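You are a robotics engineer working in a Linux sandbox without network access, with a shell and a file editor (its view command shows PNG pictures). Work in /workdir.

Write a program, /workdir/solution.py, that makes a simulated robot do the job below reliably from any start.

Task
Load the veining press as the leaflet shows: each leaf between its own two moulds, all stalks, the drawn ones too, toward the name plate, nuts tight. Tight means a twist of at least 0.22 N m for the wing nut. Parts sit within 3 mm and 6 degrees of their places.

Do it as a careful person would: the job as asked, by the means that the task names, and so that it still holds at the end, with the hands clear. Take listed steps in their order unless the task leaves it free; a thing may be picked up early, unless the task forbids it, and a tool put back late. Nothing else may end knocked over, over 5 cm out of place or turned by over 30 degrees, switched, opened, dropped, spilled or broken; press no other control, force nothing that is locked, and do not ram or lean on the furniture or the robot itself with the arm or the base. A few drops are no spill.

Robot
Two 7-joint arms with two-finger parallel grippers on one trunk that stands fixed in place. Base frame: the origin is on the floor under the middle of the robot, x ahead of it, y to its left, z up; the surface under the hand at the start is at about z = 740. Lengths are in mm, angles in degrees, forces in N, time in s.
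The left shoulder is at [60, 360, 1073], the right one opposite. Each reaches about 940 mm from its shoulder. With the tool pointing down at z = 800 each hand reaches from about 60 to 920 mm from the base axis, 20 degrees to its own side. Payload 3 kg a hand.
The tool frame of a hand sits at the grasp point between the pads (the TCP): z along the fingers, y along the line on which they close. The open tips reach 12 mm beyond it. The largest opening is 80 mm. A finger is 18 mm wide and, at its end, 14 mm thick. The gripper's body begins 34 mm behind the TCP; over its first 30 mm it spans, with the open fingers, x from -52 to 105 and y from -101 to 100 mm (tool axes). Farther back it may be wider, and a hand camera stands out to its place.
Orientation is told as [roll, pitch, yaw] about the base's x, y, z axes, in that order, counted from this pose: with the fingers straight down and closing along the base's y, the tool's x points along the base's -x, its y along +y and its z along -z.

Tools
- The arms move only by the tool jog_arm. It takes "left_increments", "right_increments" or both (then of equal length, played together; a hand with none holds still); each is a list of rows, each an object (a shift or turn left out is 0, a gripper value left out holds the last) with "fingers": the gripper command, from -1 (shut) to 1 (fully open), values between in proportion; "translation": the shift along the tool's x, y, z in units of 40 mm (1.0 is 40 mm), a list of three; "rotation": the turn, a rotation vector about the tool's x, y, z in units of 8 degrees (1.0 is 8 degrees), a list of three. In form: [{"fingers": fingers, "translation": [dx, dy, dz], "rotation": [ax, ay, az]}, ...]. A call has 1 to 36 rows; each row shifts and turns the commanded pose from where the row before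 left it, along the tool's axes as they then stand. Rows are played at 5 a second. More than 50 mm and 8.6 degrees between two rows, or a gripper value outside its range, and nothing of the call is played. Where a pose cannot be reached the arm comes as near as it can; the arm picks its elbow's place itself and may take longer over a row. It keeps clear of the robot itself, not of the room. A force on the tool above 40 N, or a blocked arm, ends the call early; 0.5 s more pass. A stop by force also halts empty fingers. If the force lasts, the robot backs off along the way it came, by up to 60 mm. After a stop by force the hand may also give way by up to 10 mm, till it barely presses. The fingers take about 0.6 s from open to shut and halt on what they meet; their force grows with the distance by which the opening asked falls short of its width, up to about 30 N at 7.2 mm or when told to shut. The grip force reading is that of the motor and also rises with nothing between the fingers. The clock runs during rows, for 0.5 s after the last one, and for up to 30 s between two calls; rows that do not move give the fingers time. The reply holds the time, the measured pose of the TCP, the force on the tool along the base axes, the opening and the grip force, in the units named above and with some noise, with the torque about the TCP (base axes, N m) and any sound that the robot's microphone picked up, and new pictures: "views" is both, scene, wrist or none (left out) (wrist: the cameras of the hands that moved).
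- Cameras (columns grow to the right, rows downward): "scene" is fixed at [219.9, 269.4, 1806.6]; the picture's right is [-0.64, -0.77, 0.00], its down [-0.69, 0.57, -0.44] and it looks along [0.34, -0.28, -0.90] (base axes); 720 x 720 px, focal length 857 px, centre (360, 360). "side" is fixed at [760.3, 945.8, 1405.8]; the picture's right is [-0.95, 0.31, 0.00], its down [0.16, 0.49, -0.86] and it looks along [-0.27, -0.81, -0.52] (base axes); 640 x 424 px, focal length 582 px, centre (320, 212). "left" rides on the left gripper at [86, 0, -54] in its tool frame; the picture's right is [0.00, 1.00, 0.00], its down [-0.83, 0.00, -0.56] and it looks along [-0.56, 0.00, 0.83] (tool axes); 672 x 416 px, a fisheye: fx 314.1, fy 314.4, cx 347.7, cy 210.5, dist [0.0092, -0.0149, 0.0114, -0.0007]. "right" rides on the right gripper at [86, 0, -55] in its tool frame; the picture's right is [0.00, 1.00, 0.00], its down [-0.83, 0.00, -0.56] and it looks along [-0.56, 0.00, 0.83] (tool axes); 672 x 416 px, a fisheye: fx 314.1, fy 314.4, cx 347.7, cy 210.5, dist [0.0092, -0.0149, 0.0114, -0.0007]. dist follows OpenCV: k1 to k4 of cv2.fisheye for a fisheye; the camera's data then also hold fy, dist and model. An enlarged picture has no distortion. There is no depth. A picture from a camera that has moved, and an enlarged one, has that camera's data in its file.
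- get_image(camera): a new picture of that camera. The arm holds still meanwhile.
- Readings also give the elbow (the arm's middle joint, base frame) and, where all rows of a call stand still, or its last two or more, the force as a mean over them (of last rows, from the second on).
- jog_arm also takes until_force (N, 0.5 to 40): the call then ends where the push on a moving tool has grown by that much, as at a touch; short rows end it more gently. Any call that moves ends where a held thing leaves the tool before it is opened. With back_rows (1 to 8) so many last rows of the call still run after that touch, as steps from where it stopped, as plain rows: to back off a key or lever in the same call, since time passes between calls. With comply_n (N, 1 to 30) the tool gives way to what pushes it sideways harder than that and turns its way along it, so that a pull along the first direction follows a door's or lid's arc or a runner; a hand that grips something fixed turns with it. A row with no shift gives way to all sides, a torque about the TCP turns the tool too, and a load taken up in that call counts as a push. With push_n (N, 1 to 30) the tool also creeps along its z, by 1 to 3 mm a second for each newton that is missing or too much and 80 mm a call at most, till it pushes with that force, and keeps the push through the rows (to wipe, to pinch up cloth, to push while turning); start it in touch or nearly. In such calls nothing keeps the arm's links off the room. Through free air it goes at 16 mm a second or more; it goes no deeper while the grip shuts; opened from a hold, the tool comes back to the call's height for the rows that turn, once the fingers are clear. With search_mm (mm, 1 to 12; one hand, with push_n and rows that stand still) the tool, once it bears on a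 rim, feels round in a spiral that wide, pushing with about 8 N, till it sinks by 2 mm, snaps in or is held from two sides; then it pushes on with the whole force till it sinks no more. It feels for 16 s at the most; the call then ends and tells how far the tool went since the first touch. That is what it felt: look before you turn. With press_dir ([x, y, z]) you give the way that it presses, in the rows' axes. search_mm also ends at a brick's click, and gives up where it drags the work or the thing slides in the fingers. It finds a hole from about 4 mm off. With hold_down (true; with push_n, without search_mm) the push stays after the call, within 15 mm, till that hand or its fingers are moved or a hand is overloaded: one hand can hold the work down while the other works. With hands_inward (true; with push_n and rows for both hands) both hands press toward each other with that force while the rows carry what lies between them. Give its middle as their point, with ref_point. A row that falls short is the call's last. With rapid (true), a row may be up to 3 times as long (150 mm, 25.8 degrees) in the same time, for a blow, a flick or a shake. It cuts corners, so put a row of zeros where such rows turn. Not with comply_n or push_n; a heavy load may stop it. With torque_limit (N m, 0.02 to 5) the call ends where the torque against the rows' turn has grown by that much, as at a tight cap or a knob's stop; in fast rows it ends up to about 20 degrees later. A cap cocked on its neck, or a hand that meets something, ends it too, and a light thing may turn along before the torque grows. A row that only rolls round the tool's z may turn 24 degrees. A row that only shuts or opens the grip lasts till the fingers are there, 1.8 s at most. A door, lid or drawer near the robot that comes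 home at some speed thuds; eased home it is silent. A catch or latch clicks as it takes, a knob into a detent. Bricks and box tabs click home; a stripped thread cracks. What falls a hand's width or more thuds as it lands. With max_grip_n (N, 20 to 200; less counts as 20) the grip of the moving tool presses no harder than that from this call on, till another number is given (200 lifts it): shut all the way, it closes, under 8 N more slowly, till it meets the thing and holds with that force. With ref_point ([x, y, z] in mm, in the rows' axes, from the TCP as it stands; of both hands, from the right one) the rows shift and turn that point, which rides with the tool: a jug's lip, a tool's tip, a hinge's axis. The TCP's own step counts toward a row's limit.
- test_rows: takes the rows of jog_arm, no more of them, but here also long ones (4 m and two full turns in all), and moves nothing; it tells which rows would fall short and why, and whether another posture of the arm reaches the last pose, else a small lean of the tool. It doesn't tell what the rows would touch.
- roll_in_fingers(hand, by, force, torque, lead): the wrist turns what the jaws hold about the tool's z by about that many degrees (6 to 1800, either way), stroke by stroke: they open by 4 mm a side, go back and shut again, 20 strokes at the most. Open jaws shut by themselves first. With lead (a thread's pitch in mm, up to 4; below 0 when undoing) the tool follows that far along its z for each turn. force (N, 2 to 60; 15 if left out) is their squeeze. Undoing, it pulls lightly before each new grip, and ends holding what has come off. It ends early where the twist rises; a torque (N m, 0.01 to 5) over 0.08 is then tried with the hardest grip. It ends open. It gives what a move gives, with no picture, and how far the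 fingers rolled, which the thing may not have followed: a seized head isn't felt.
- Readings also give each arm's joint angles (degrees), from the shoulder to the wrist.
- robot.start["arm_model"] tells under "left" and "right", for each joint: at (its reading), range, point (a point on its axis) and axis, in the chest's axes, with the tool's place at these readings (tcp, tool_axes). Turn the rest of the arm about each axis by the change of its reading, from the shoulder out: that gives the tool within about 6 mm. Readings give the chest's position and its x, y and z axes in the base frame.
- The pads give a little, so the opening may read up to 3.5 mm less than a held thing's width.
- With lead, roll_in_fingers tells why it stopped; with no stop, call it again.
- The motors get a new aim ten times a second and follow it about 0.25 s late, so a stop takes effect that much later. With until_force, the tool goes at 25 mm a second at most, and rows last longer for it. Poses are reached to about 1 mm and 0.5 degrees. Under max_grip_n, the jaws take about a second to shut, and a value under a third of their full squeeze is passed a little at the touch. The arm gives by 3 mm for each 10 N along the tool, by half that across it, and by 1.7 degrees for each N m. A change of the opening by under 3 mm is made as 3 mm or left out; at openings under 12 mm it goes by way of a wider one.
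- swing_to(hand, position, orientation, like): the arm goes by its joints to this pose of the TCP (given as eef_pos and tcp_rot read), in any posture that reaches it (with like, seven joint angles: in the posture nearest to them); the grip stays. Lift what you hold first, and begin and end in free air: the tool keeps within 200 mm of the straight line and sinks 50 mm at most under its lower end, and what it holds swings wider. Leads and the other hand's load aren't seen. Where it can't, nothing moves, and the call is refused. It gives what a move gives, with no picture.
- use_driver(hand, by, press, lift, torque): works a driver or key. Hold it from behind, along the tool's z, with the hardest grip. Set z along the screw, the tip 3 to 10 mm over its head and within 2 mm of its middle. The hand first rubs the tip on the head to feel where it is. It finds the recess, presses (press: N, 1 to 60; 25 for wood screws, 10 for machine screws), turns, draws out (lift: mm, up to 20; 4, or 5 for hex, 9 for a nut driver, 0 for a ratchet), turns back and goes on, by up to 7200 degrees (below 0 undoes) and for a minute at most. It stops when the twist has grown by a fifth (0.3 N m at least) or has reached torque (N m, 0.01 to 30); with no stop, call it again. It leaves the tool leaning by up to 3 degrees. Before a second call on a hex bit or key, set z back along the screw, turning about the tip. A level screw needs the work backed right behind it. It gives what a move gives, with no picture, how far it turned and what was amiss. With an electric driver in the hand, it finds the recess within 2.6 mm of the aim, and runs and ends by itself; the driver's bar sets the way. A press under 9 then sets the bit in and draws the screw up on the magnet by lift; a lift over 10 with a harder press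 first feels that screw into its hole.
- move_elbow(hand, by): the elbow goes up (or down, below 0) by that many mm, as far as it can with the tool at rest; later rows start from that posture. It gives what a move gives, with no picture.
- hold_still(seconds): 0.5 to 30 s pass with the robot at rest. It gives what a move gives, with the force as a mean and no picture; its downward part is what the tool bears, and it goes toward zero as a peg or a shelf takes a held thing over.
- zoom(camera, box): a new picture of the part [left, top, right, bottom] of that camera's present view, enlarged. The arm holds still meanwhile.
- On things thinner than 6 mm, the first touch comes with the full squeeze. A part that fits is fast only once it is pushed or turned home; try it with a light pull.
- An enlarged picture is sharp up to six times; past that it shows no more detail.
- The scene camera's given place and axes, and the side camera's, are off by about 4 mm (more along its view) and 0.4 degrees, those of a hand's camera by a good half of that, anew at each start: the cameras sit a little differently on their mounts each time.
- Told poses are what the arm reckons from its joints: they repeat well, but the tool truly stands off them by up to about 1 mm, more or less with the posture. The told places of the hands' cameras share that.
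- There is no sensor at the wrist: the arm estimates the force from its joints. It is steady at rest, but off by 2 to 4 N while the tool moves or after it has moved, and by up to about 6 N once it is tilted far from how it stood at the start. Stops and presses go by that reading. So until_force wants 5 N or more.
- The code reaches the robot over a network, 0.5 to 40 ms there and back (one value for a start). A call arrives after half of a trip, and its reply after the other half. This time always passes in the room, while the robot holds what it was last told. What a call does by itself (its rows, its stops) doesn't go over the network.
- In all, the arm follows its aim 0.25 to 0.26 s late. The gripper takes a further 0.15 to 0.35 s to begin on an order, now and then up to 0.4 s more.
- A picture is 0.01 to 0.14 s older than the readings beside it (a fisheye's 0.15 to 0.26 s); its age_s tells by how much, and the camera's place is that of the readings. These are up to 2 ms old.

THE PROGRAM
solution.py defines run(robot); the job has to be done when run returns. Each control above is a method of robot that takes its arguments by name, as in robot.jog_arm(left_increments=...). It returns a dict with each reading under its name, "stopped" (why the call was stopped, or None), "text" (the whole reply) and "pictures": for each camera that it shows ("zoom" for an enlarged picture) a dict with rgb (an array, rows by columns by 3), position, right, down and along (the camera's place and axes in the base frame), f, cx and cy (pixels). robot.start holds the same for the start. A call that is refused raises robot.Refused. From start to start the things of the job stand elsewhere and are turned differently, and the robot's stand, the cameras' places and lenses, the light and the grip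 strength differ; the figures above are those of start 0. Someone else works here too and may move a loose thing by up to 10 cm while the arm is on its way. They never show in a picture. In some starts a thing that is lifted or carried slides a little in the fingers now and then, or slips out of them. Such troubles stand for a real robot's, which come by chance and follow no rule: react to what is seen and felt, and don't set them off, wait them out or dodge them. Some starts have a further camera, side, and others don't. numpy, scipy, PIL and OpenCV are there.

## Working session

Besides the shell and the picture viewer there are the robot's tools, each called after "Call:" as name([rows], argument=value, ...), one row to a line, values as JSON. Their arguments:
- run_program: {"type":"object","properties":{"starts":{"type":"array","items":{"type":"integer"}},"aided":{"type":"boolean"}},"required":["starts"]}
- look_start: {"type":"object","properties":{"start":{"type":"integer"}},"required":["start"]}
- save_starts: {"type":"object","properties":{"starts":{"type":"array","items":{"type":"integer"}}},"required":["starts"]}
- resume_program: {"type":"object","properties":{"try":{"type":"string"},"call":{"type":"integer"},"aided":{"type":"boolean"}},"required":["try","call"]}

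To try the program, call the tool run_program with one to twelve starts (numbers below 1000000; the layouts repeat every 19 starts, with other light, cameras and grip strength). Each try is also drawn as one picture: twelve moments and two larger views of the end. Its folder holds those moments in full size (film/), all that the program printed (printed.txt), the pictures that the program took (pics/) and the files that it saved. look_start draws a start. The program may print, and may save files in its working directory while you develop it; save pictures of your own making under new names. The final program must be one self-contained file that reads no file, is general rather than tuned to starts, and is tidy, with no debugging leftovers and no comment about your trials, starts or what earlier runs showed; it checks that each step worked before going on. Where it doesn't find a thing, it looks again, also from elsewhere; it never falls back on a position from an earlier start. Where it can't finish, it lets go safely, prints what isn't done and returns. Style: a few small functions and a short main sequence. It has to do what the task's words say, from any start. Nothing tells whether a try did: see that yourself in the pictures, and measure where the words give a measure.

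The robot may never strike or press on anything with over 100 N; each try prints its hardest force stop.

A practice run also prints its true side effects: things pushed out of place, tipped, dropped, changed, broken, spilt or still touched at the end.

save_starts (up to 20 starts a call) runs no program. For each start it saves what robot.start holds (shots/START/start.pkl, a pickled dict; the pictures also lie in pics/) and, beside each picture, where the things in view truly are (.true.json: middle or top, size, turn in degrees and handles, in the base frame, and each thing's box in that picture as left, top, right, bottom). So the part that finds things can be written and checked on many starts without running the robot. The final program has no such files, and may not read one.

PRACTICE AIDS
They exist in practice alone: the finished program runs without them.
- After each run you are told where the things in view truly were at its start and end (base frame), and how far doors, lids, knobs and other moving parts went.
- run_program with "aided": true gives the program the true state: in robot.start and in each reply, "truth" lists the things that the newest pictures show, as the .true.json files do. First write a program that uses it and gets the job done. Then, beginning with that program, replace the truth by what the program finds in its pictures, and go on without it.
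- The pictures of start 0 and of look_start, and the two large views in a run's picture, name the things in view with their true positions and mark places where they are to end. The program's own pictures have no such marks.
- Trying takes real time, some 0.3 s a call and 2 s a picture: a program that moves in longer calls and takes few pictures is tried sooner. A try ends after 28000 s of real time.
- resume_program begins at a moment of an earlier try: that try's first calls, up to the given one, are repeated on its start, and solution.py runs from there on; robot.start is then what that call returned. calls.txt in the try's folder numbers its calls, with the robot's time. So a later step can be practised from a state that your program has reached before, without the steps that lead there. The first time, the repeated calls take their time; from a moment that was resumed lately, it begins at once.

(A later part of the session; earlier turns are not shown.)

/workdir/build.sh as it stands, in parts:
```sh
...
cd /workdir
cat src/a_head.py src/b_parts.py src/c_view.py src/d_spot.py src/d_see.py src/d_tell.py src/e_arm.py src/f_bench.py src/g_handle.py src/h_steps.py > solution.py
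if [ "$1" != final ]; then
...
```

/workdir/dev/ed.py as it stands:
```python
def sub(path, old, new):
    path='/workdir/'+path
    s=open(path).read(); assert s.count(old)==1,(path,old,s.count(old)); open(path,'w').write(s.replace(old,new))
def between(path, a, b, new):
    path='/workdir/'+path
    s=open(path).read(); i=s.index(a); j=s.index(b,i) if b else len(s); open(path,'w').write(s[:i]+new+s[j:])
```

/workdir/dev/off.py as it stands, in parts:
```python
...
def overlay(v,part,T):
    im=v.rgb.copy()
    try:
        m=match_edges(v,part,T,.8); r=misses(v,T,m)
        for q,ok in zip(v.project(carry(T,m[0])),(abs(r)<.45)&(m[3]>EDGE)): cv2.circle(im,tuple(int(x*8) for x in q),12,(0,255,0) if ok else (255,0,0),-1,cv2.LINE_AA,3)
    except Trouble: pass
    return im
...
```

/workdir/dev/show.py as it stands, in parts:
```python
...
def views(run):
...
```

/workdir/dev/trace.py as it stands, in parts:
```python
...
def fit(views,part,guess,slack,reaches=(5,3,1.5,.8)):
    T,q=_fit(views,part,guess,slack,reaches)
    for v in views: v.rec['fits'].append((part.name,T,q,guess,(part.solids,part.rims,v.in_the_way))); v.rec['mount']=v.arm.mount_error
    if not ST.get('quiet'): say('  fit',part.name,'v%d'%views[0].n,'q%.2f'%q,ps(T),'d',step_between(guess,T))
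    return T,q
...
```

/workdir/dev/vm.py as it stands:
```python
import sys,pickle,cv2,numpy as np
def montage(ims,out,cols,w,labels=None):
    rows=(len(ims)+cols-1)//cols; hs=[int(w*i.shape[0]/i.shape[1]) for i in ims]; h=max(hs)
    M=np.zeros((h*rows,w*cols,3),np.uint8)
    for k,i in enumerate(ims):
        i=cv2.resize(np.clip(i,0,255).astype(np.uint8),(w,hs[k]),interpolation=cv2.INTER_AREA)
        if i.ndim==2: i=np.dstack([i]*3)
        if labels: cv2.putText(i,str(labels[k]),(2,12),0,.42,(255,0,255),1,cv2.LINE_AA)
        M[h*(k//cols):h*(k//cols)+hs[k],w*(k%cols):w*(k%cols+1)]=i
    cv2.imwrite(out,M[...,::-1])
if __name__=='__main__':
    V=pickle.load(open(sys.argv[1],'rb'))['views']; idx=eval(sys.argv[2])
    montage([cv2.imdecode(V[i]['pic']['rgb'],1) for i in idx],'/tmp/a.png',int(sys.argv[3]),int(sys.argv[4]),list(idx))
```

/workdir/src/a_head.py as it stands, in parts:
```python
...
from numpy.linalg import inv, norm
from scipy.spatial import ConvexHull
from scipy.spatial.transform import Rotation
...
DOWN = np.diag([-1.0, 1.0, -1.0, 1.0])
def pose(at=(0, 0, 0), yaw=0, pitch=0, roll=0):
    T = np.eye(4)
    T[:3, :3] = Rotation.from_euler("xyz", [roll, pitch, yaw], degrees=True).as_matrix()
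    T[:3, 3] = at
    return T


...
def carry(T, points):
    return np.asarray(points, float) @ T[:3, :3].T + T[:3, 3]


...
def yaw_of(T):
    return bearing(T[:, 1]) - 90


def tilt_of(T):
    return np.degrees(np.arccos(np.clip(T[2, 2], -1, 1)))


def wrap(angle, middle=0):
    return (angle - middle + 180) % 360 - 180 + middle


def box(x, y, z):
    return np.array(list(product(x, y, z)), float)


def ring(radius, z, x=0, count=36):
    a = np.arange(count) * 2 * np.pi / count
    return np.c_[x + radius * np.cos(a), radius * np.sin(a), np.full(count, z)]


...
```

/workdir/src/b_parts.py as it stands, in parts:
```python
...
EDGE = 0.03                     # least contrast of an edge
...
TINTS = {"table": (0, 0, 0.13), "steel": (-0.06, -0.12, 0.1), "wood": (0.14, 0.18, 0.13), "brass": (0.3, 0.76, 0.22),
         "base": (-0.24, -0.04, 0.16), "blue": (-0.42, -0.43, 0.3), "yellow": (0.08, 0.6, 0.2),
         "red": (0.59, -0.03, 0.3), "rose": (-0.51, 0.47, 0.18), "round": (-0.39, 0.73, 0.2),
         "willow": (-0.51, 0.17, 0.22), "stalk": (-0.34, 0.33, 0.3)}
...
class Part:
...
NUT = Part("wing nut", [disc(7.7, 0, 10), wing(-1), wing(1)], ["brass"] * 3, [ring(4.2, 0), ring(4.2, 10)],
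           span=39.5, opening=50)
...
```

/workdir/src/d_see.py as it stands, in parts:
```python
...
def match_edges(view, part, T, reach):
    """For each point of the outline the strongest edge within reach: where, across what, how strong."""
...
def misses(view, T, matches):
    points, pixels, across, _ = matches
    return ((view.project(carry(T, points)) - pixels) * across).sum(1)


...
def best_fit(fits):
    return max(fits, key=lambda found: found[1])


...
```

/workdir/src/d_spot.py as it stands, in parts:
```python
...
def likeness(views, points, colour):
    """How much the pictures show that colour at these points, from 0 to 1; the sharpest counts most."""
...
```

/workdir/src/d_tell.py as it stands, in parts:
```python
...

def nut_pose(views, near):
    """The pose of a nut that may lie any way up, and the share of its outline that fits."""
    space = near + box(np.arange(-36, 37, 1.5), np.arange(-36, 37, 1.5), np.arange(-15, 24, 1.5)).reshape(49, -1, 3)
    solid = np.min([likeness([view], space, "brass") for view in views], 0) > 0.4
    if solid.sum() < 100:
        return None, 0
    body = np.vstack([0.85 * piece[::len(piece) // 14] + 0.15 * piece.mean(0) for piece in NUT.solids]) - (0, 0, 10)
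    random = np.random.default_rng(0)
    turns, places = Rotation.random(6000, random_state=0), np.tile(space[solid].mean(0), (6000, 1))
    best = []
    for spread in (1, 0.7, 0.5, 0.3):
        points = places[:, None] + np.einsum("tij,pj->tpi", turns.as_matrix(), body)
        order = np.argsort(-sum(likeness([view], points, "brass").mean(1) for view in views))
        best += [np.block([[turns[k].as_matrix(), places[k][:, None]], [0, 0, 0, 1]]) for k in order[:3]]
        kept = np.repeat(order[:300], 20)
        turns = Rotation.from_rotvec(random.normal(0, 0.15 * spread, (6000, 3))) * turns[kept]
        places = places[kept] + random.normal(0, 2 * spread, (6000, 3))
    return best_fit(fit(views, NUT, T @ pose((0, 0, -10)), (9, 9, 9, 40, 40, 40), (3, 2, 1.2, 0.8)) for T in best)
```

View /tmp/b.png

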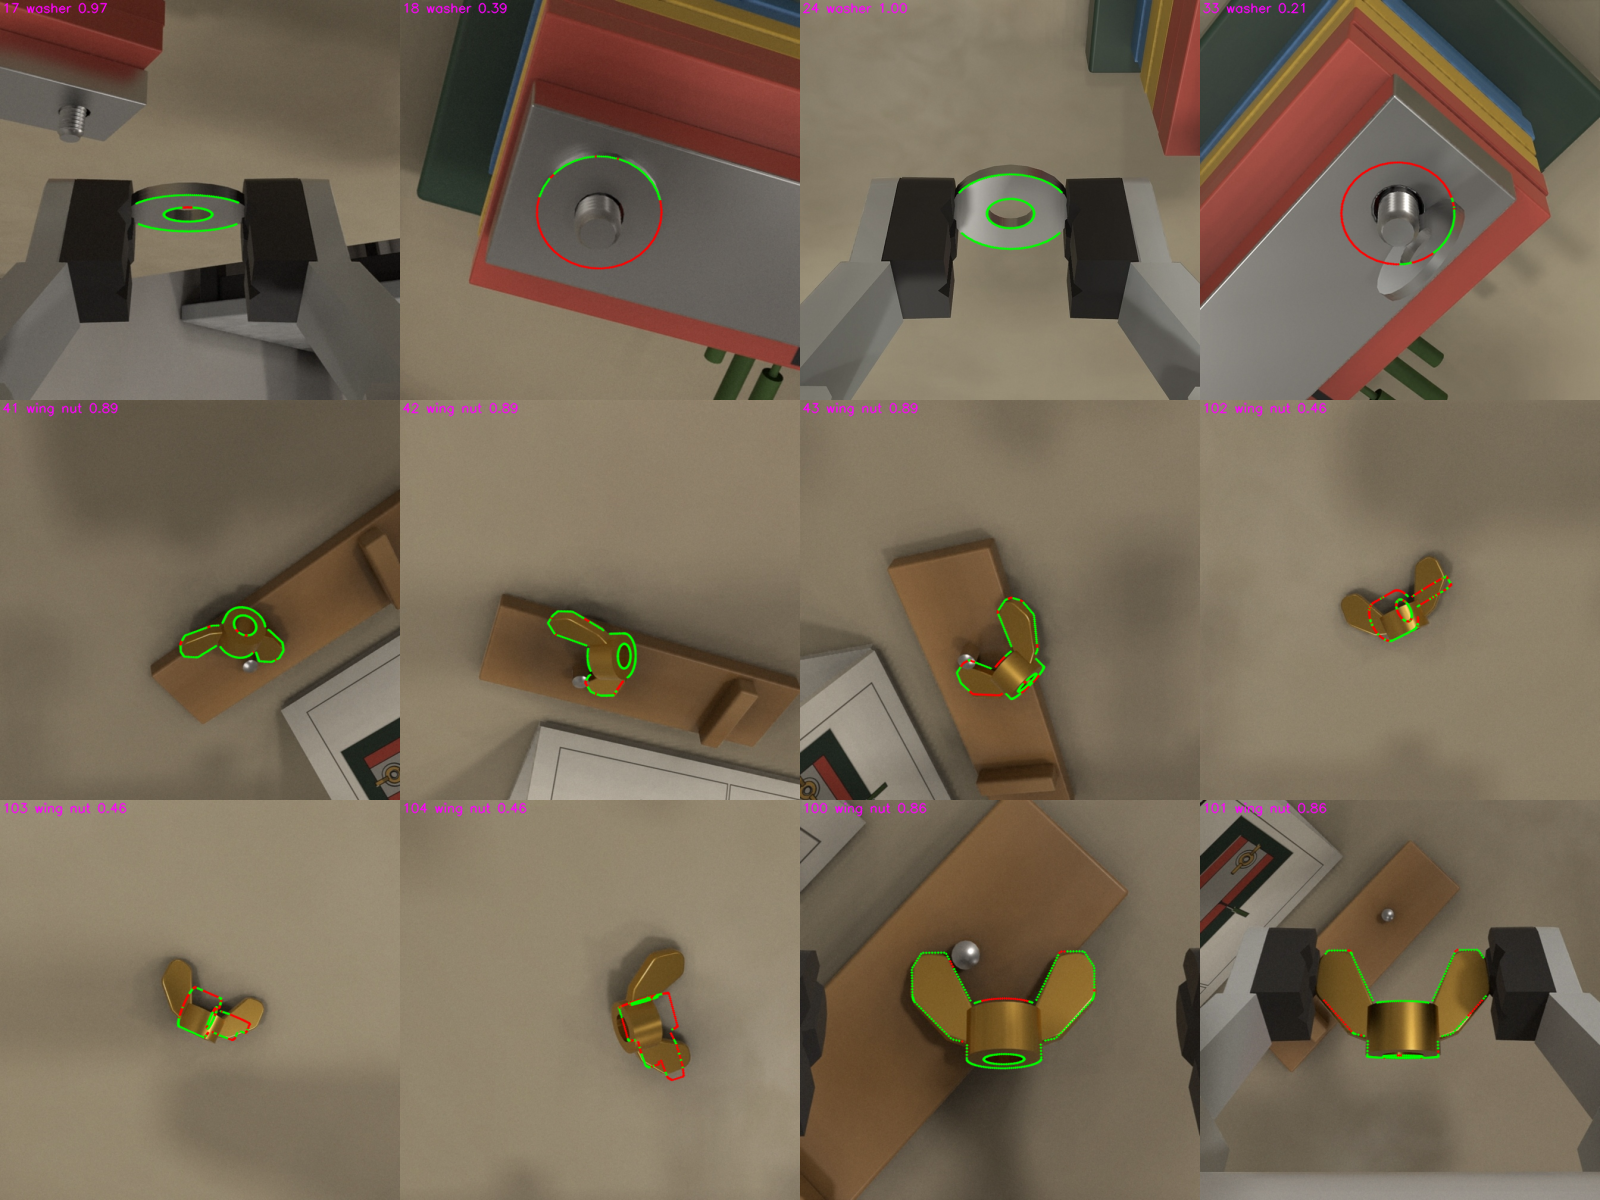

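View /tmp/a.png

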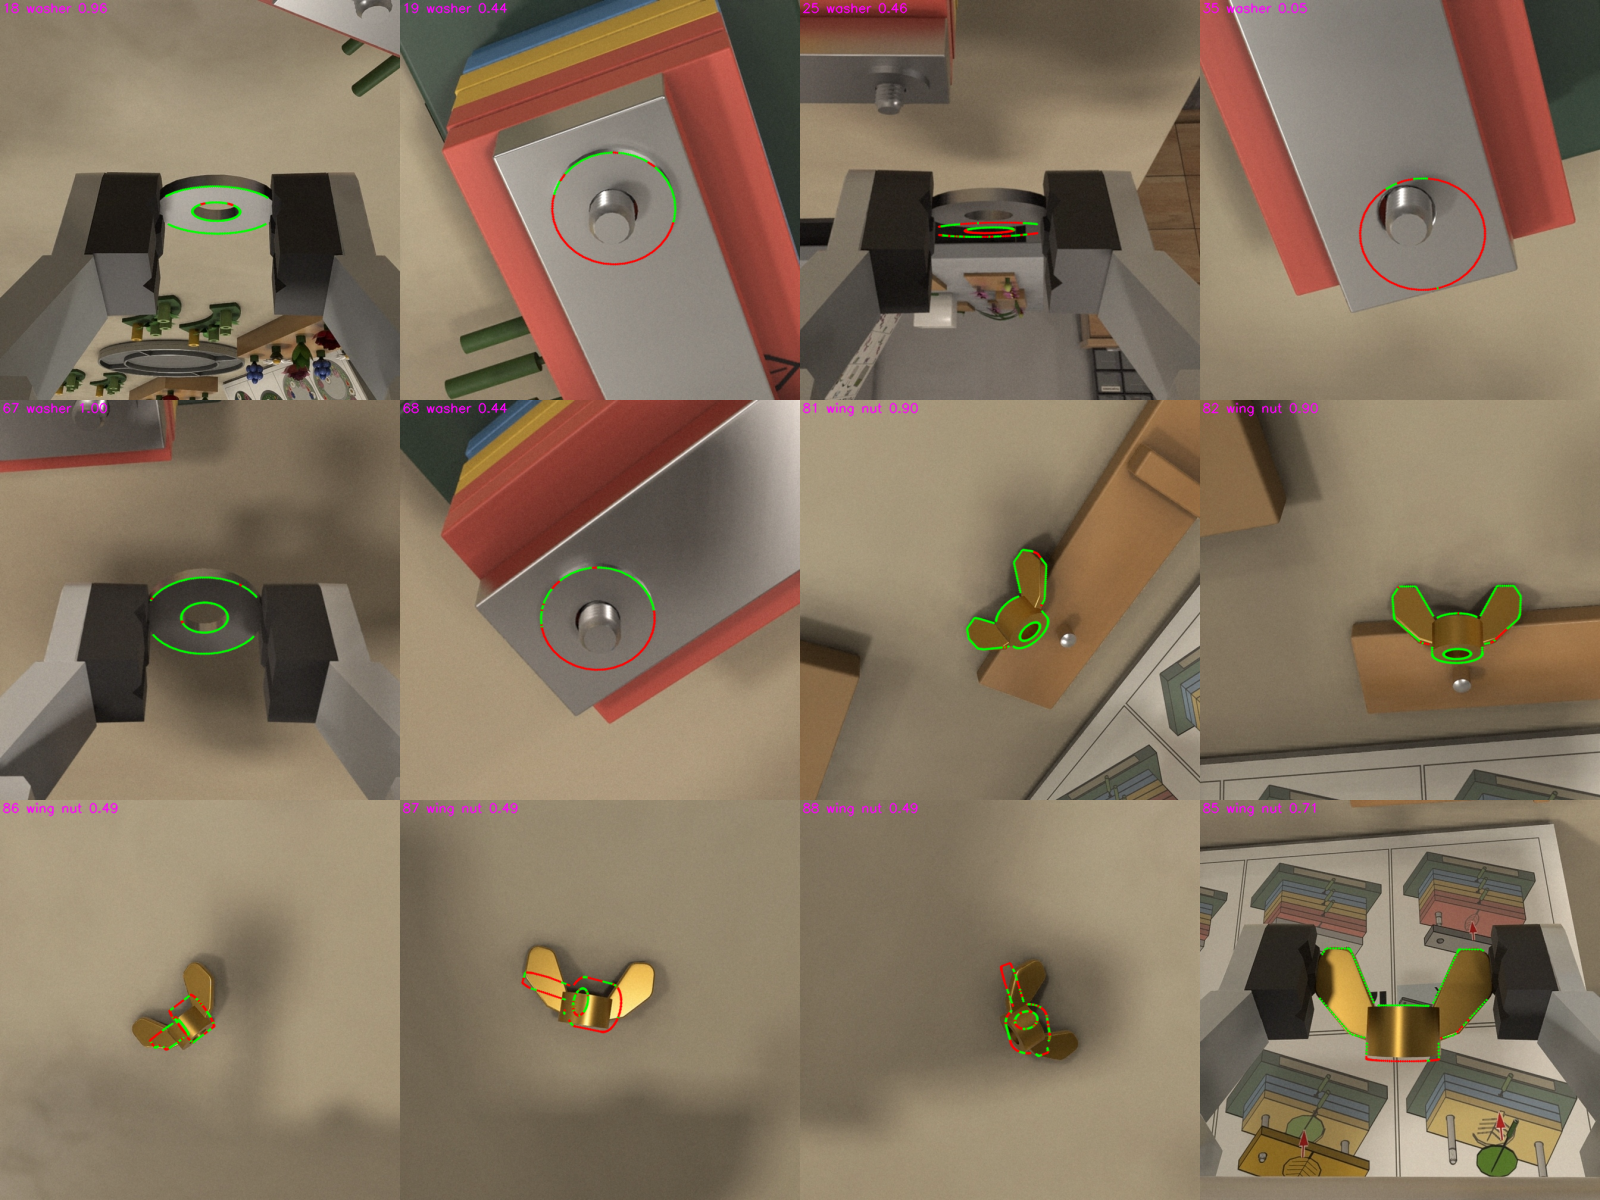

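```bash
cd /workdir/dev; cat off.py | head -50; cat > t_bias.py <<'EOF'
from show import *
for run in ['023_start3','034_start3','023_start6','030_start6','023_start2','035_start2']:
    V=views(run); print(run)
    last=None
    for i,r in enumerate(V.recs):
        F=[f for f in r['fits'] if f[0]=='press']
        if F and (last is None or last!=i-1):
            last=i; n,T,q,g,b=max(F,key=lambda f:f[2]); P=r['pose']
            print('  ',i,r['side'][0],'yaw %4.0f lean %2.0f'%(wrap(yaw_of(P@DOWN)),tilt_of(P@DOWN)),np.round(T[:3,3],2),'%.2f'%yaw_of(T),'q%.2f'%q, 'h',np.vstack(b[0])[:,2].max() if isinstance(b,tuple) else '')
EOF
python t_bias.py; grep -h 'get_ready press\|calibrate' ../runs/023_start[236]/printed.txt | cut -c1-150
```

```text
import sys,pickle,glob,types,time
sys.path.insert(0,'/workdir/dev')
import numpy as np
from vm import montage
np.set_printoptions(precision=2,suppress=True,linewidth=170)
import os
for f in sorted(glob.glob('/workdir/src/[a-d]*.py')): exec(compile(open(f).read(),f,'exec'))
EDGE=globals().get('EDGE',.05)
def load(path):
    D=pickle.load(open(path,'rb')); arms={s:types.SimpleNamespace(side=s,mount_error=np.eye(4),table_colour=np.zeros(3)) for s in('left','right')}; V=[]
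    for r in D['views']:
        a=arms[r['side']]; a.pose,a.width=r['pose'],r['width']; p=dict(r['pic']); p['rgb']=cv2.imdecode(p['rgb'],1)
        v=View(a,p); v.rgb=p['rgb']; v.tag=r.get('tag',('',)); v.tool=r['pose']; v.rec=r; V.append(v)
    for a in arms.values():
        S=[v for v in V if v.arm is a and v.tag[0]=='survey']
        if S: a.table_colour=np.nanmedian(np.concatenate([v.sample(v.project(grid(np.arange(350,760,5),v.tool[1,3]+np.arange(-220,220,5),740))).reshape(-1,3) for v in S]),0)
    return V,D.get('truth'),arms
def tpose(t):
    if 'wired' in t['name']: return pose(t['centre'],t['yaw'])@pose((0,20,0))
    return pose((*t['centre'][:2],t['foot_top_z'][0]),t['yaw'])
def overlay(v,part,T):
    im=v.rgb.copy()
    try:
        m=match_edges(v,part,T,.8); r=misses(v,T,m)
        for q,ok in zip(v.project(carry(T,m[0])),(abs(r)<.45)&(m[3]>EDGE)): cv2.circle(im,tuple(int(x*8) for x in q),12,(0,255,0) if ok else (255,0,0),-1,cv2.LINE_AA,3)
    except Trouble: pass
    return im
SETS=sorted(glob.glob('/workdir/runs/019_*/views.pkl')+glob.glob('/workdir/runs/020_*/views.pkl'))
023_start3
   22 l yaw  -63 lean  5 [510.78 146.19 740.38] -243.23 q0.95 h 18.0
   28 l yaw   27 lean  1 [511.12 146.58 740.08] -243.17 q0.97 h 28.0
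   34 l yaw  117 lean  5 [511.02 146.32 740.73] -243.02 q0.91 h 28.0
   41 l yaw  -63 lean  1 [511.78 146.23 740.93] -243.41 q0.86 h 38.0
   47 l yaw   26 lean  1 [511.63 146.72 740.98] -243.24 q0.95 h 48.0
   53 l yaw  -63 lean  0 [511.69 146.53 740.37] -243.24 q0.84 h 48.0
   59 l yaw  -63 lean  1 [511.8  146.59 740.84] -243.32 q0.89 h 58.0
   65 l yaw   27 lean  0 [511.6  146.61 740.78] -243.15 q0.92 h 68.0
   71 l yaw  117 lean  0 [511.21 146.47 740.6 ] -243.06 q0.91 h 68.0
   83 l yaw  -63 lean  0 [511.54 146.63 740.8 ] -243.03 q0.95 h 78.0
   94 l yaw  -72 lean  1 [511.57 146.56 740.95] -243.08 q0.89 h 78.0
   106 l yaw  -53 lean 25 [511.37 146.49 740.83] -243.11 q0.83 h 78.0
034_start3
   10 l yaw  -25 lean  0 [511.54 146.51 741.32] -243.06 q0.81 h 78.0
   15 r yaw   57 lean 20 [511.62 146.14 740.73] -243.70 q0.74 h 78.0
   22 l yaw  -64 lean  1 [512.07 146.76 739.96] -243.15 q0.75 h 78.0
   31 l yaw  -25 lean  0 [511.4  146.25 741.5 ] -243.13 q0.80 h 78.0
   38 l yaw   61 lean  0 [510.78 146.51 741.07] -243.21 q0.84 h 78.0
   50 l yaw  -25 lean  0 [511.54 146.49 741.41] -243.13 q0.83 h 78.0
   61 l yaw  -25 lean  0 [511.43 146.27 741.25] -243.13 q0.83 h 78.0
   72 l yaw  -25 lean  0 [511.6  146.54 741.18] -243.13 q0.84 h 78.0
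   83 l yaw  -25 lean  0 [511.55 146.42 741.07] -243.11 q0.84 h 78.0
   95 l yaw  -25 lean  0 [511.62 146.4  741.19] -243.09 q0.84 h 78.0
023_start6
   22 l yaw  -70 lean  1 [545.39 110.11 740.04] -250.86 q0.95 h 18.0
   28 l yaw   19 lean  0 [545.93 110.28 739.5 ] -250.72 q0.95 h 28.0
   34 l yaw  -71 lean  5 [545.59 110.09 740.2 ] -250.81 q0.95 h 28.0
   41 l yaw  -71 lean  0 [545.57 110.04 740.28] -250.91 q0.95 h 38.0
   47 l yaw   19 lean  0 [546.06 110.02 740.17] -250.75 q0.92 h 48.0
   53 r yaw  -70 lean  0 [545.38 109.94 740.58] -250.78 q0.93 h 48.0
   60 l yaw  -70 lean  0 [545.6  110.02 740.3 ] -250.93 q0.96 h 58.0
   66 l yaw   19 lean  0 [545.95 110.06 740.12] -250.71 q0.92 h 68.0
   72 r yaw  109 lean  1 [545.57 109.83 740.37] -250.69 q0.97 h 68.0
   78 l yaw  -70 lean  0 [545.35 110.07 741.03] -250.80 q0.96 h 78.0
   97 l yaw  -79 lean 10 [545.82 109.62 741.2 ] -250.64 q0.87 h 78.0
030_start6
   9 r yaw   94 lean  0 [545.67 110.16 740.07] -250.72 q0.85 h 78.0
   17 l yaw   59 lean  0 [545.59 109.88 740.93] -250.85 q0.84 h 78.0
   65 r yaw -132 lean  0 [549.23 107.44 739.2 ] -253.65 q0.50 h 78.0
   68 r yaw -132 lean  0 [552.35 109.38 740.45] -257.05 q0.91 h 78.0
023_start2
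   23 l yaw   -7 lean  0 [499.5  161.36 740.58] -5.83 q0.96 h 18.0
   29 l yaw  -96 lean  0 [500.   160.44 740.41] -5.79 q0.97 h 28.0
   35 r yaw  174 lean  0 [499.75 161.17 739.79] -5.94 q0.98 h 28.0
   42 l yaw   -6 lean  0 [499.4  161.21 740.81] -5.88 q0.95 h 38.0
   48 l yaw  -96 lean  0 [499.66 160.05 740.58] -5.90 q0.91 h 48.0
   54 l yaw   -6 lean  0 [499.35 161.11 740.42] -5.87 q0.93 h 48.0
   60 l yaw   -6 lean  0 [499.46 160.84 740.48] -5.91 q0.96 h 58.0
   66 l yaw  -96 lean  0 [499.91 160.43 740.47] -5.93 q0.92 h 68.0
   72 l yaw   -6 lean  0 [499.43 161.15 740.61] -6.08 q0.94 h 68.0
   78 l yaw   -6 lean  1 [499.43 161.02 740.63] -6.09 q0.97 h 78.0
035_start2
   11 l yaw  -24 lean  0 [499.93 160.97 741.19] -6.06 q0.68 h 78.0
   16 l yaw  -66 lean 14 [499.99 160.39 740.42] -5.86 q0.73 h 78.0
   23 r yaw   84 lean 25 [499.41 162.2  739.95] -6.14 q0.73 h 78.0
   33 l yaw  -24 lean  0 [500.01 160.73 741.17] -5.98 q0.69 h 78.0
   46 l yaw  -24 lean  0 [499.92 160.96 741.18] -6.08 q0.68 h 78.0
   59 l yaw  -24 lean  0 [500.06 161.14 741.21] -6.07 q0.68 h 78.0
   65 r yaw   79 lean  0 [499.05 161.93 739.68] -6.03 q0.75 h 78.0
   78 r yaw -126 lean  1 [499.21 161.69 740.38] -5.94 q0.81 h 78.0
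   95 l yaw  -24 lean  0 [499.79 161.32 741.  ] -5.86 q0.83 h 78.0
   111 l yaw  -24 lean  0 [499.75 161.16 740.98] -5.87 q0.76 h 78.0
   127 l yaw  -24 lean  0 [499.82 161.24 740.92] -5.88 q0.80 h 78.0
   142 l yaw  -24 lean  0 [499.68 161.31 740.89] -5.88 q0.89 h 78.0
   158 l yaw  -24 lean  0 [499.81 161.23 741.03] -5.85 q0.76 h 78.0
[49 58s] calibrate right 7 [-2.13, 1.93, 0.23, -0.16, 0.02, -0.06] [499.3 161.4 740. ] y-186.0 t0.0
[82 100s] calibrate left 8 [2.55, -0.67, -0.4, -0.18, -0.03, -0.11] [499.7 161.2 740. ] y-185.9 t0.0
[85 104s] get_ready press [499.7 161.2 740. ] y-5.9 t0.0 foot [912. 142. 740.]
[45 51s] calibrate right 7 [0.26, -2.22, -3.02, -0.15, -0.27, 0.28] [511.2 146.6 740. ] y-243.5 t0.0
[78 90s] calibrate left 8 [0.65, -2.84, 1.03, 0.23, -0.22, -0.03] [510.6 146.2 740. ] y-243.2 t0.0
[81 94s] get_ready press [510.6 146.2 740. ] y-243.2 t0.0 foot [854. 116. 740.]
[45 52s] calibrate right 7 [0.29, -3.49, 2.16, 0.14, 0.13, -0.03] [545.3 109.8 740. ] y-250.7 t0.0
[79 95s] calibrate left 8 [-0.03, -2.4, -6.53, -0.09, -0.18, -0.03] [545.4 110.  740. ] y-250.8 t0.0
[82 101s] get_ready press [545.4 110.  740. ] y-250.8 t0.0 foot [802.  80. 740.]
```

```bash
cd /workdir/dev; cat > t_wash.py <<'EOF'
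from show import *
def W(a,b): return Part("washer",[ring(a,2,count=72)],["steel"],[ring(b,2)])
for run,sets in [('030_start6',[(6,8,11)]),('034_start3',[(12,14,17),(19,21,24)]),('035_start2',[(13,15,18),(20,22,25),(62,64,67)])]:
    V=views(run)
    for m,l,h in sets:
        vs=[V[m],V[m+1]]; T0=max(V.recs[m]['fits'],key=lambda f:f[2])[1]
        vl,vh=V[l],V[h]; Th=V.recs[h]['fits'][-1][3]
        print(run,m,'lean %.0f'%tilt_of(vh.rec['pose']@DOWN),'zoom px/mm %.1f'%(vh.focal/107))
        for a,b in [(10.9,4.3),(11,4.3),(11,4.2),(11,4.4),(11.1,4.3)]:
            P=W(a,b); T,q=fit(vs,P,T0,(6,6,6,1,1,1),(1.5,.8,.5))
            L,ql=fit([vl],P,T,(6,6,6,1,1,1),(2,1.5,.8,.5))
            H,qh=fit([vh],P,Th,(4,4,4,6,6,6),(2,1.5,.8,.5))
            R=vl.rec['pose'][:3,:3]
            r2=np.concatenate([ (lambda mm:misses(v,T,mm)[mm[3]>EDGE])(match_edges(v,P,T,.5)) for v in vs])
            print('   ',a,b,T[:3,3],'rms %.3f'%np.sqrt(np.mean(np.minimum(r2**2,.09))),'last-two (tool)',R.T@(L[:3,3]-T[:3,3]),'hold',(inv(vh.rec['pose'])@H)[:3,3],'%.2f'%qh)
EOF
python t_wash.py
```

```text
030_start6 6 lean 1 zoom px/mm 9.3
    10.9 4.3 [765.7  -84.49 756.65] rms 0.064 last-two (tool) [ 0.63  0.07 -0.64] hold [ 0.9  -0.04 10.36] 0.99
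    11 4.3 [765.72 -84.48 756.6 ] rms 0.031 last-two (tool) [0.09 0.07 0.1 ] hold [ 0.51 -0.05 10.62] 0.99
    11 4.2 [765.72 -84.48 756.6 ] rms 0.050 last-two (tool) [0.13 0.07 0.03] hold [ 1.05 -0.04 10.26] 0.99
    11 4.4 [765.72 -84.48 756.58] rms 0.065 last-two (tool) [-0.    0.07  0.21] hold [-0.14 -0.04 11.08] 0.99
    11.1 4.3 [765.73 -84.48 756.55] rms 0.060 last-two (tool) [-0.47  0.07  0.84] hold [ 0.2  -0.05 10.85] 0.99
034_start3 12 lean 20 zoom px/mm 9.1
    10.9 4.3 [816.45 -34.06 756.85] rms 0.082 last-two (tool) [ 1.09 -0.74 -1.44] hold [1.3  0.16 9.96] 0.98
    11 4.3 [816.49 -34.08 756.8 ] rms 0.050 last-two (tool) [ 0.58 -0.7  -0.58] hold [ 1.14  0.16 10.07] 1.00
    11 4.2 [816.49 -34.07 756.81] rms 0.063 last-two (tool) [ 0.66 -0.71 -0.72] hold [2.21 0.16 9.29] 1.00
    11 4.4 [816.49 -34.08 756.8 ] rms 0.070 last-two (tool) [ 0.52 -0.7  -0.48] hold [ 0.15  0.16 10.8 ] 0.97
    11.1 4.3 [816.52 -34.09 756.77] rms 0.049 last-two (tool) [ 0.07 -0.68  0.29] hold [ 1.04  0.16 10.15] 1.00
034_start3 19 lean 1 zoom px/mm 8.5
    10.9 4.3 [816.56 366.19 756.81] rms 0.143 last-two (tool) [ 0.82 -0.31 -1.53] hold [ 0.11 -0.02  9.96] 1.00
    11 4.3 [816.59 366.17 756.75] rms 0.112 last-two (tool) [ 0.23 -0.32 -0.72] hold [-0.28 -0.03 10.23] 1.00
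    11 4.2 [816.58 366.18 756.76] rms 0.121 last-two (tool) [ 0.28 -0.32 -0.79] hold [ 0.16 -0.02  9.93] 1.00
    11 4.4 [816.59 366.17 756.75] rms 0.124 last-two (tool) [ 0.13 -0.32 -0.58] hold [-1.01 -0.03 10.74] 1.00
    11.1 4.3 [816.64 366.17 756.7 ] rms 0.107 last-two (tool) [-0.38 -0.34  0.13] hold [-0.65 -0.03 10.49] 1.00
035_start2 13 lean 15 zoom px/mm 8.8
    10.9 4.3 [867.18 342.35 756.85] rms 0.118 last-two (tool) [ 0.92  0.21 -1.25] hold [ 0.6  -0.01  9.9 ] 0.99
    11 4.3 [867.23 342.35 756.77] rms 0.089 last-two (tool) [ 0.43  0.18 -0.46] hold [ 0.39 -0.02 10.05] 0.99
    11 4.2 [867.22 342.35 756.78] rms 0.093 last-two (tool) [ 0.49  0.18 -0.55] hold [1.26 0.   9.41] 0.99
    11 4.4 [867.23 342.35 756.77] rms 0.109 last-two (tool) [ 0.36  0.17 -0.34] hold [-0.56 -0.04 10.74] 0.99
    11.1 4.3 [867.26 342.35 756.72] rms 0.088 last-two (tool) [-0.06  0.15  0.35] hold [ 0.21 -0.02 10.18] 0.99
035_start2 20 lean 25 zoom px/mm 8.8
    10.9 4.3 [855.72 -45.71 755.57] rms 0.107 last-two (tool) [ 0.99  0.04 -1.4 ] hold [ 0.43 -0.1   9.29] 0.98
    11 4.3 [855.78 -45.68 755.49] rms 0.069 last-two (tool) [ 0.6   0.06 -0.66] hold [ 0.35 -0.1   9.35] 0.99
    11 4.2 [855.77 -45.69 755.5 ] rms 0.068 last-two (tool) [ 0.67  0.06 -0.79] hold [ 1.32 -0.13  8.62] 0.97
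    11 4.4 [855.79 -45.69 755.48] rms 0.097 last-two (tool) [ 0.55  0.07 -0.57] hold [-0.67 -0.08 10.12] 0.98
    11.1 4.3 [855.81 -45.67 755.44] rms 0.051 last-two (tool) [0.21 0.09 0.1 ] hold [ 0.26 -0.1   9.42] 0.98
035_start2 62 lean 0 zoom px/mm 8.6
    10.9 4.3 [571.65 -87.07 740.27] rms 0.146 last-two (tool) [ 0.92 -0.13 -0.95] hold [-0.14  0.15 11.11] 0.99
    11 4.3 [571.68 -87.04 740.18] rms 0.123 last-two (tool) [ 0.32 -0.1  -0.06] hold [-0.59  0.17 11.46] 0.99
    11 4.2 [571.68 -87.04 740.2 ] rms 0.130 last-two (tool) [ 0.37 -0.1  -0.11] hold [-0.51  0.2  11.39] 1.00
    11 4.4 [571.68 -87.05 740.18] rms 0.132 last-two (tool) [ 0.2  -0.1   0.11] hold [-1.13  0.17 11.89] 0.99
    11.1 4.3 [571.71 -87.04 740.12] rms 0.130 last-two (tool) [-0.3  -0.06  0.86] hold [-1.05  0.18 11.82] 1.00
```

```bash
cd /workdir/dev; cat > t_np.py <<'EOF'
from show import *
ims=[]
for run,i,near in [('034_start3',102,(500,-112,751)),('035_start2',86,(622,450,751)),('034_start3',41,(800,-100,751))]:
    V=views(run); vs=[V[i+k] for k in range(3)]
    near=np.array(near,float)
    for v in vs:
        c=v.image-v.arm.table_colour
        tint=np.array(TINTS['brass'][:2]); seen=c[...,:2]
        s=np.clip(seen@tint/norm(tint)**2,.72,1.15); off=norm(seen-s[...,None]*tint,axis=2); L=np.clip(1.3*(1-off/.22),0,1)
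        ims.append(v.rgb); ims.append(np.uint8(np.dstack([L,L,L])*255))
        m=seen[...,1]>.4
        print(run,v.rgb.shape,np.percentile(seen[m][:,0],[5,25,50,75,95]),np.percentile(seen[m][:,1],[5,25,50,75,95]))
    t=time.time(); T,q=nut_pose(vs,near); print(q,T[:3,3],tilt_of(T),time.time()-t)
montage(ims,'/tmp/a.png',6,270,list(range(len(ims))))
EOF
python t_np.py; grep -h "fit washer" ../runs/026_start6/printed.txt ../runs/030_start6/printed.txt | cut -c1-120 | grep ' 83[01]\.'
```

```text
034_start3 (672, 672, 3) [0.13 0.16 0.17 0.18 0.23] [0.45 0.52 0.54 0.56 0.65]
034_start3 (672, 672, 3) [0.13 0.15 0.17 0.18 0.22] [0.46 0.52 0.54 0.56 0.64]
034_start3 (672, 672, 3) [0.15 0.17 0.18 0.19 0.26] [0.44 0.52 0.54 0.57 0.72]
0.8797385620915033 [ 509.46 -111.52  751.54] 114.52767633421549 1.1903653144836426
035_start2 (672, 672, 3) [0.15 0.17 0.17 0.18 0.22] [0.46 0.53 0.55 0.56 0.65]
035_start2 (672, 672, 3) [0.07 0.13 0.15 0.17 0.22] [0.43 0.5  0.54 0.56 0.62]
035_start2 (672, 672, 3) [0.16 0.18 0.19 0.2  0.24] [0.45 0.54 0.57 0.61 0.67]
0.468586387434555 [621.27 436.28 745.1 ] 79.25775374497273 1.2688720226287842
034_start3 (672, 672, 3) [0.17 0.19 0.21 0.23 0.31] [0.44 0.52 0.59 0.66 0.77]
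034_start3 (672, 672, 3) [0.16 0.18 0.19 0.23 0.33] [0.45 0.54 0.58 0.64 0.79]
034_start3 (672, 672, 3) [0.15 0.18 0.18 0.2  0.26] [0.44 0.54 0.56 0.58 0.66]
0.8739789964994166 [796.79 -86.43 759.4 ] 116.42294683372542 1.2161049842834473
[552 759s]   fit washer v16 q0.44 [562.5  61.3 830. ] y-250.9 t0.1 d [ 0.4  0.9  0.2 -0.  -0.1 -0. ]
[696 886s]   fit washer v32 q0.37 [531.  162.7 831.2] y-250.9 t1.0 d [ 2.5 -2.7  1.4 -0.4 -1.  -0.1]
[597 837s]   fit washer v12 q0.38 [528.5 158.7 830.2] y-250.8 t0.1 d [-0.5  0.1  0.2  0.1 -0.  -0. ]
```

View /tmp/a.png

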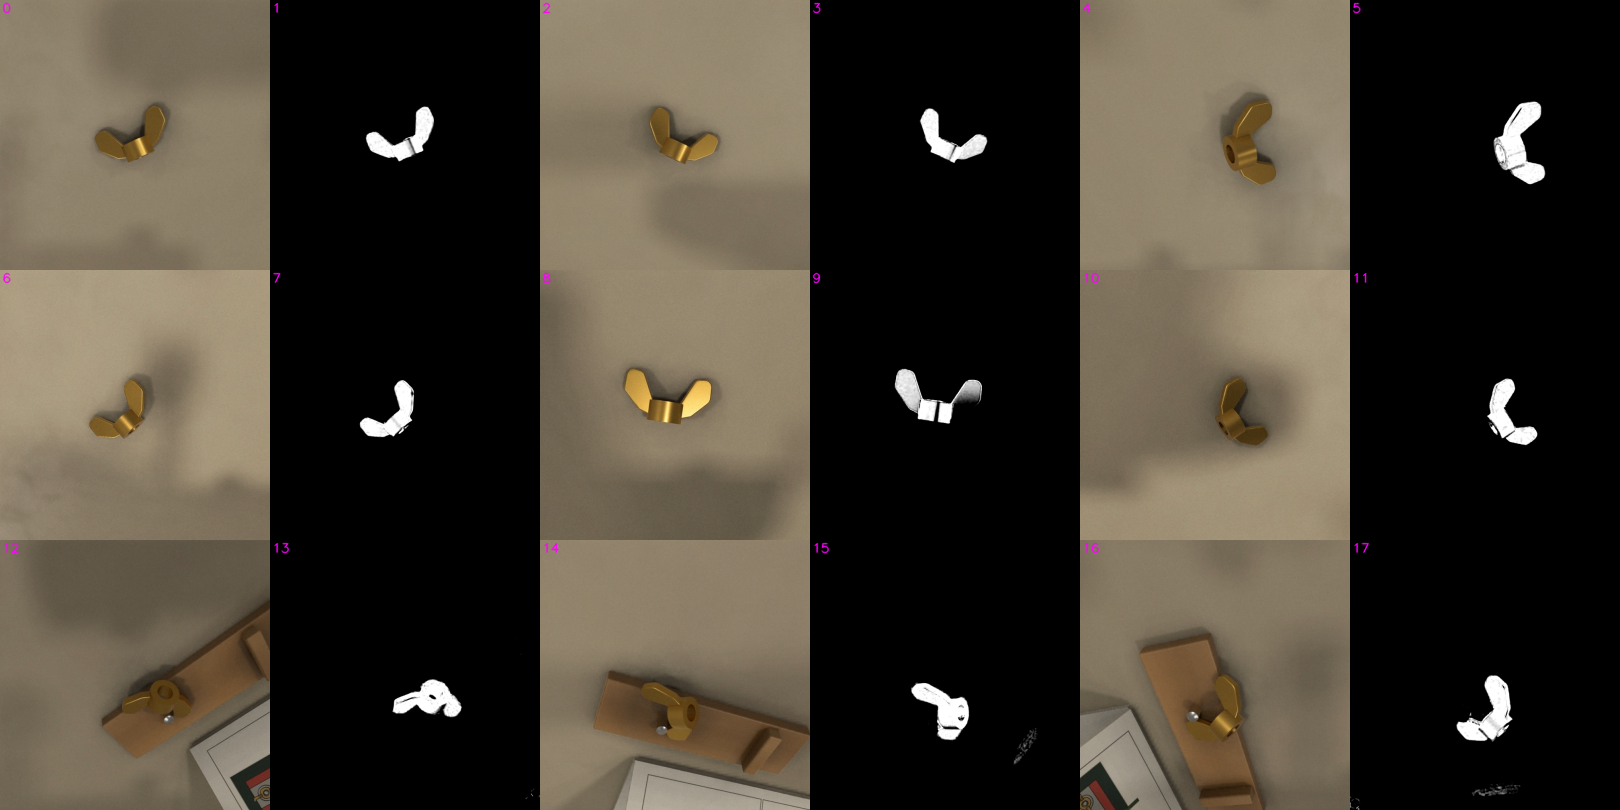

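```bash
cd /workdir/dev; cat t_nut.py | head -30; python - <<'EOF'
from ed import *
between('src/d_tell.py','def nut_pose',None,'''def nut_pose(views, near):
    """The pose of a nut that may lie any way up, and the share of its outline that fits."""
    cell, random = 1.5, np.random.default_rng(0)
    space = near + cell * box(range(-24, 25), range(-24, 25), range(-12, 17)).reshape(49, -1, 3)
    brass = np.min([likeness([view], space, "brass") for view in views], 0) > 0.3
    if brass.sum() < 100:
        return None, 0
    outside = distance_transform_edt(~brass.reshape(49, 49, -1))
    body = np.vstack([piece[::len(piece) // 14] for piece in NUT.solids]) - (0, 0, 10)
    turns, places = Rotation.random(6000, random_state=0), np.tile(space[brass].mean(0), (6000, 1))
    best = []
    for spread in (1, 0.7, 0.5, 0.3, 0.2):
        points = places[:, None] + np.einsum("tij,pj->tpi", turns.as_matrix(), body)
        order = np.argsort(map_coordinates(outside, ((points - space[0, 0]) / cell).T, order=1, cval=9).mean(0))
        best += [np.block([[turns[k].as_matrix(), places[k][:, None]], [0, 0, 0, 1]]) for k in order[:3]]
        kept = np.repeat(order[:300], 20)
        turns = Rotation.from_rotvec(random.normal(0, 0.15 * spread, (6000, 3))) * turns[kept]
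        places = places[kept] + random.normal(0, 2 * spread, (6000, 3))
    return best_fit(fit(views, NUT, T @ pose((0, 0, -10)), (9, 9, 9, 40, 40, 40), (3, 2, 1.2, 0.8)) for T in best)
''')
sub('src/a_head.py','from scipy.spatial import ConvexHull','from scipy.ndimage import distance_transform_edt, map_coordinates\nfrom scipy.spatial import ConvexHull')
EOF
cat > t_np.py <<'EOF'
from show import *
rng=np.random.default_rng(1)
for run in ['030_start6','033_start6','034_start3','035_start2']:
    V=views(run); out=[]
    for i,r in enumerate(V.recs):
        F=[f for f in r['fits'] if f[0]=='wing nut']
        if len(F)>5 and i+2<len(V) and all(len(V.recs[i+k]['fits'])==len(F) for k in (1,2)) and (i==0 or len(V.recs[i-1]['fits'])!=len(F) or (i>2 and out and out[-1]==i-3)):
            out.append(i)
    for i in out[:9]:
        n,T0,q0,g,b=max(V.recs[i]['fits'],key=lambda f:f[2]); vs=[V[i+k] for k in range(3)]
        res=[]
        for k in range(2):
            near=carry(T0,(0,0,10))+rng.uniform(-8,8,3)*[1,1,.5]
            t=time.time(); T,q=nut_pose(vs,near); res.append(f'{q:.2f} {T[:3,3]} t{tilt_of(T):.0f}' if T is not None else 'None')
        print(run,i,'was %.2f t%.0f'%(q0,tilt_of(T0)),res,'%.1fs'%(time.time()-t))
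EOF
python t_np.py
```

```text
from off import *
CAL=pickle.load(open('cal2.pkl','rb')); ims=[]
for path in SETS[1:3]:
    V,truth,arms=load(path)
    for a in arms.values():
        a.mount_error=nudge(CAL[path,a.side]); vs=[v for v in V if v.arm is a and v.tag[0]=='nut']; t=vs[0].tag[1]
        if t['tilt']: continue
        T,q=fit(vs,NUT,tpose(t),np.array([9,9,3,3,3,9]),(3,2,1,.8)); print(q,step_between(tpose(t),T))
        for v in vs:
            im=v.rgb.copy()
            for s in NUT.solids:
                p=v.project(carry(T,s)); cv2.polylines(im,[np.int32(p[hull_of(p)]*8)],True,(0,255,0),1,cv2.LINE_AA,3)
            c=v.project(carry(T,[(0,0,10)]))[0].astype(int); ims.append(np.clip(im[max(c[1]-200,0):c[1]+200,max(c[0]-200,0):c[0]+200]*1.6,0,255))
montage(ims,'/tmp/a.png',3,600)
030_start6 13 was 1.00 t0 ['0.99 [761.55 293.91 747.55] t0', '1.00 [761.56 293.91 747.54] t0'] 1.1s
030_start6 28 was 0.97 t0 ['0.96 [562.78  60.7  835.  ] t0', '0.96 [562.78  60.7  835.01] t0'] 1.1s
030_start6 38 was 0.96 t0 ['0.96 [562.54  60.67 833.63] t0', '0.96 [562.55  60.67 833.62] t0'] 1.1s
030_start6 47 was 0.96 t0 ['0.96 [562.65  60.78 832.5 ] t0', '0.96 [562.65  60.78 832.5 ] t0'] 1.1s
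030_start6 58 was 0.95 t0 ['0.95 [561.86  62.74 830.96] t0', '0.95 [561.86  62.74 830.97] t0'] 1.1s
030_start6 61 was 1.00 t0 ['0.99 [ 765.91 -145.3   747.41] t0', '0.99 [ 765.9  -145.3   747.41] t0'] 1.1s
030_start6 71 was 0.95 t0 ['0.95 [563.83  58.47 830.38] t0', '0.95 [563.82  58.47 830.39] t0'] 1.1s
030_start6 74 was 0.96 t0 ['0.96 [540.26 159.76 834.49] t0', '0.96 [540.3  159.77 834.46] t0'] 1.1s
030_start6 83 was 0.98 t0 ['0.98 [540.19 159.84 834.62] t0', '0.98 [540.19 159.84 834.62] t0'] 1.1s
033_start6 6 was 0.98 t0 ['0.98 [761.76 294.03 747.55] t0', '0.98 [761.76 294.02 747.55] t0'] 1.2s
033_start6 13 was 1.00 t0 ['0.99 [ 766.01 -145.45  747.2 ] t0', '0.99 [ 766.01 -145.45  747.2 ] t0'] 1.1s
033_start6 20 was 0.94 t0 ['0.94 [562.63  60.83 830.53] t0', '0.94 [562.62  60.83 830.53] t0'] 1.1s
033_start6 23 was 0.96 t0 ['0.96 [528.57 158.98 830.19] t0', '0.96 [528.56 158.98 830.19] t0'] 1.2s
034_start3 34 was 0.99 t0 ['0.99 [816.57 305.04 748.24] t1', '0.99 [816.57 305.05 748.24] t1'] 1.1s
034_start3 41 was 0.89 t117 ['0.88 [796.79 -86.43 759.39] t116', '0.87 [796.84 -86.4  759.37] t116'] 1.1s
034_start3 52 was 0.86 t117 ['0.86 [796.79 -86.41 759.44] t116', '0.85 [796.77 -86.42 759.45] t116'] 1.2s
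034_start3 63 was 0.87 t117 ['0.87 [796.87 -86.45 759.47] t117', '0.87 [796.9  -86.43 759.42] t117'] 1.1s
034_start3 74 was 0.85 t116 ['0.86 [797.   -86.35 759.31] t116', '0.85 [796.98 -86.37 759.3 ] t116'] 1.2s
034_start3 85 was 0.87 t117 ['0.87 [796.7  -86.42 759.58] t117', '0.87 [796.71 -86.41 759.56] t117'] 1.2s
034_start3 97 was 0.85 t116 ['0.87 [796.91 -86.39 759.6 ] t117', '0.86 [796.9  -86.4  759.59] t117'] 1.2s
034_start3 102 was 0.46 t71 ['0.84 [ 509.24 -111.39  751.68] t112', '0.88 [ 509.3  -111.59  751.81] t114'] 1.2s
035_start2 69 was 0.96 t1 ['0.96 [ 860.42 -106.59  746.94] t1', '0.96 [ 860.42 -106.59  746.94] t1'] 1.2s
035_start2 74 was 0.92 t0 ['0.92 [435.79 -89.66 738.54] t0', '0.92 [435.79 -89.66 738.54] t0'] 1.3s
035_start2 81 was 0.90 t152 ['0.54 [852.55 274.3  745.64] t77', '0.53 [847.14 274.95 752.64] t84'] 1.2s
035_start2 86 was 0.49 t65 ['0.46 [620.06 436.75 745.44] t79', '0.48 [626.59 439.   742.89] t76'] 1.2s
035_start2 97 was 0.48 t82 ['0.44 [620.52 436.27 743.67] t81', '0.45 [620.52 436.38 743.9 ] t77'] 1.3s
035_start2 113 was 0.47 t77 ['0.49 [617.58 435.21 745.91] t76', '0.46 [630.38 450.51 749.39] t73'] 1.3s
035_start2 116 was 0.41 t61 ['0.47 [632.99 448.09 745.35] t76', '0.44 [633.16 448.18 747.26] t81'] 1.3s
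035_start2 129 was 0.47 t81 ['0.48 [629.84 451.2  746.56] t67', '0.54 [618.   436.4  745.25] t70'] 1.3s
035_start2 132 was 0.41 t69 ['0.44 [633.2  448.47 745.49] t76', '0.48 [632.93 449.79 748.07] t82'] 1.3s
```

```bash
cd /workdir/dev; cat > t_np2.py <<'EOF'
from show import *
V=views('035_start2'); ims=[]
for i,G in [(86,pose((632,450,752),90,roll=-116)),(81,max(V.recs[81]['fits'],key=lambda f:f[2])[1])]:
    vs=[V[i+k] for k in range(3)]
    T,q=best_fit(fit(vs,NUT,H,(9,9,9,40,40,40),(5,3,2,1.2,.8)) for H in (G,pose((632,450,752),90,roll=116))); print(q,T[:3,3],tilt_of(T),T[:3,2])
    near=carry(T,(0,0,10)); cell=1.5
    space = near + cell * box(range(-24, 25), range(-24, 25), range(-12, 17)).reshape(49, -1, 3)
    L=[likeness([view], space, "brass") for view in vs]
    brass=np.min(L,0)>.3; print(brass.sum()*cell**3,space[brass].mean(0)-near)
    body = np.vstack([piece[::len(piece) // 14] for piece in NUT.solids])
    outside = distance_transform_edt(~brass.reshape(49, 49, -1))
    print(map_coordinates(outside,((carry(T,body)-space[0,0])/cell).T,order=1,cval=9))
    ims+=[overlay(v,NUT,T) for v in vs]
    B=brass.reshape(49,49,-1); ims+=[cv2.resize(np.uint8(np.dstack([B.sum(a)*25]*3).clip(0,255)),None,fx=8,fy=8,interpolation=0) for a in range(3)]
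montage(ims,'/tmp/a.png',6,270,list(range(len(ims))))
EOF
python t_np2.py
```

```text
0.8103638368246968 [631.71 449.62 750.86] 112.1239722660082 [-0.93 -0.   -0.38]
7482.375 [ 0.24 -1.48 -0.17]
[2.28 1.35 1.67 2.07 1.55 1.24 1.14 2.09 0.78 0.09 0.73 0.48 0.66 0.83 0.69 0.01 0.   0.63 0.88 1.02 0.98 1.11 1.21 1.33 1.03 1.1  1.26 0.12 0.23 0.   0.27 2.44 2.35
 0.71 1.35 1.15 1.15 1.04 1.04 1.17 1.2  0.16 0.24]Traceback (most recent call last):
  File "/workdir/dev/t_np2.py", line 5, in <module>
    T,q=best_fit(fit(vs,NUT,H,(9,9,9,40,40,40),(5,3,2,1.2,.8)) for H in (G,pose((632,450,752),90,roll=116))); print(q,T[:3,3],tilt_of(T),T[:3,2])
        ~~~~~~~~^^^^^^^^^^^^^^^^^^^^^^^^^^^^^^^^^^^^^^^^^^^^^^^^^^^^^^^^^^^^^^^^^^^^^^^^^^^^^^^^^^^^^^^^^^^^
  File "/workdir/src/d_see.py", line 72, in best_fit
    return max(fits, key=lambda found: found[1])
  File "/workdir/dev/t_np2.py", line 5, in <genexpr>
    T,q=best_fit(fit(vs,NUT,H,(9,9,9,40,40,40),(5,3,2,1.2,.8)) for H in (G,pose((632,450,752),90,roll=116))); print(q,T[:3,3],tilt_of(T),T[:3,2])
                 ~~~^^^^^^^^^^^^^^^^^^^^^^^^^^^^^^^^^^^^^^^^^^
  File "/workdir/src/d_see.py", line 79, in fit
    found = [match_edges(view, part, guess @ nudge(x), reach) for view in views]
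             ~~~~~~~~~~~^^^^^^^^^^^^^^^^^^^^^^^^^^^^^^^^^^^^^
  File "/workdir/src/d_see.py", line 40, in match_edges
    raise Trouble(f"the {part.name} is out of view")
off.Trouble: the wing nut is out of view
```

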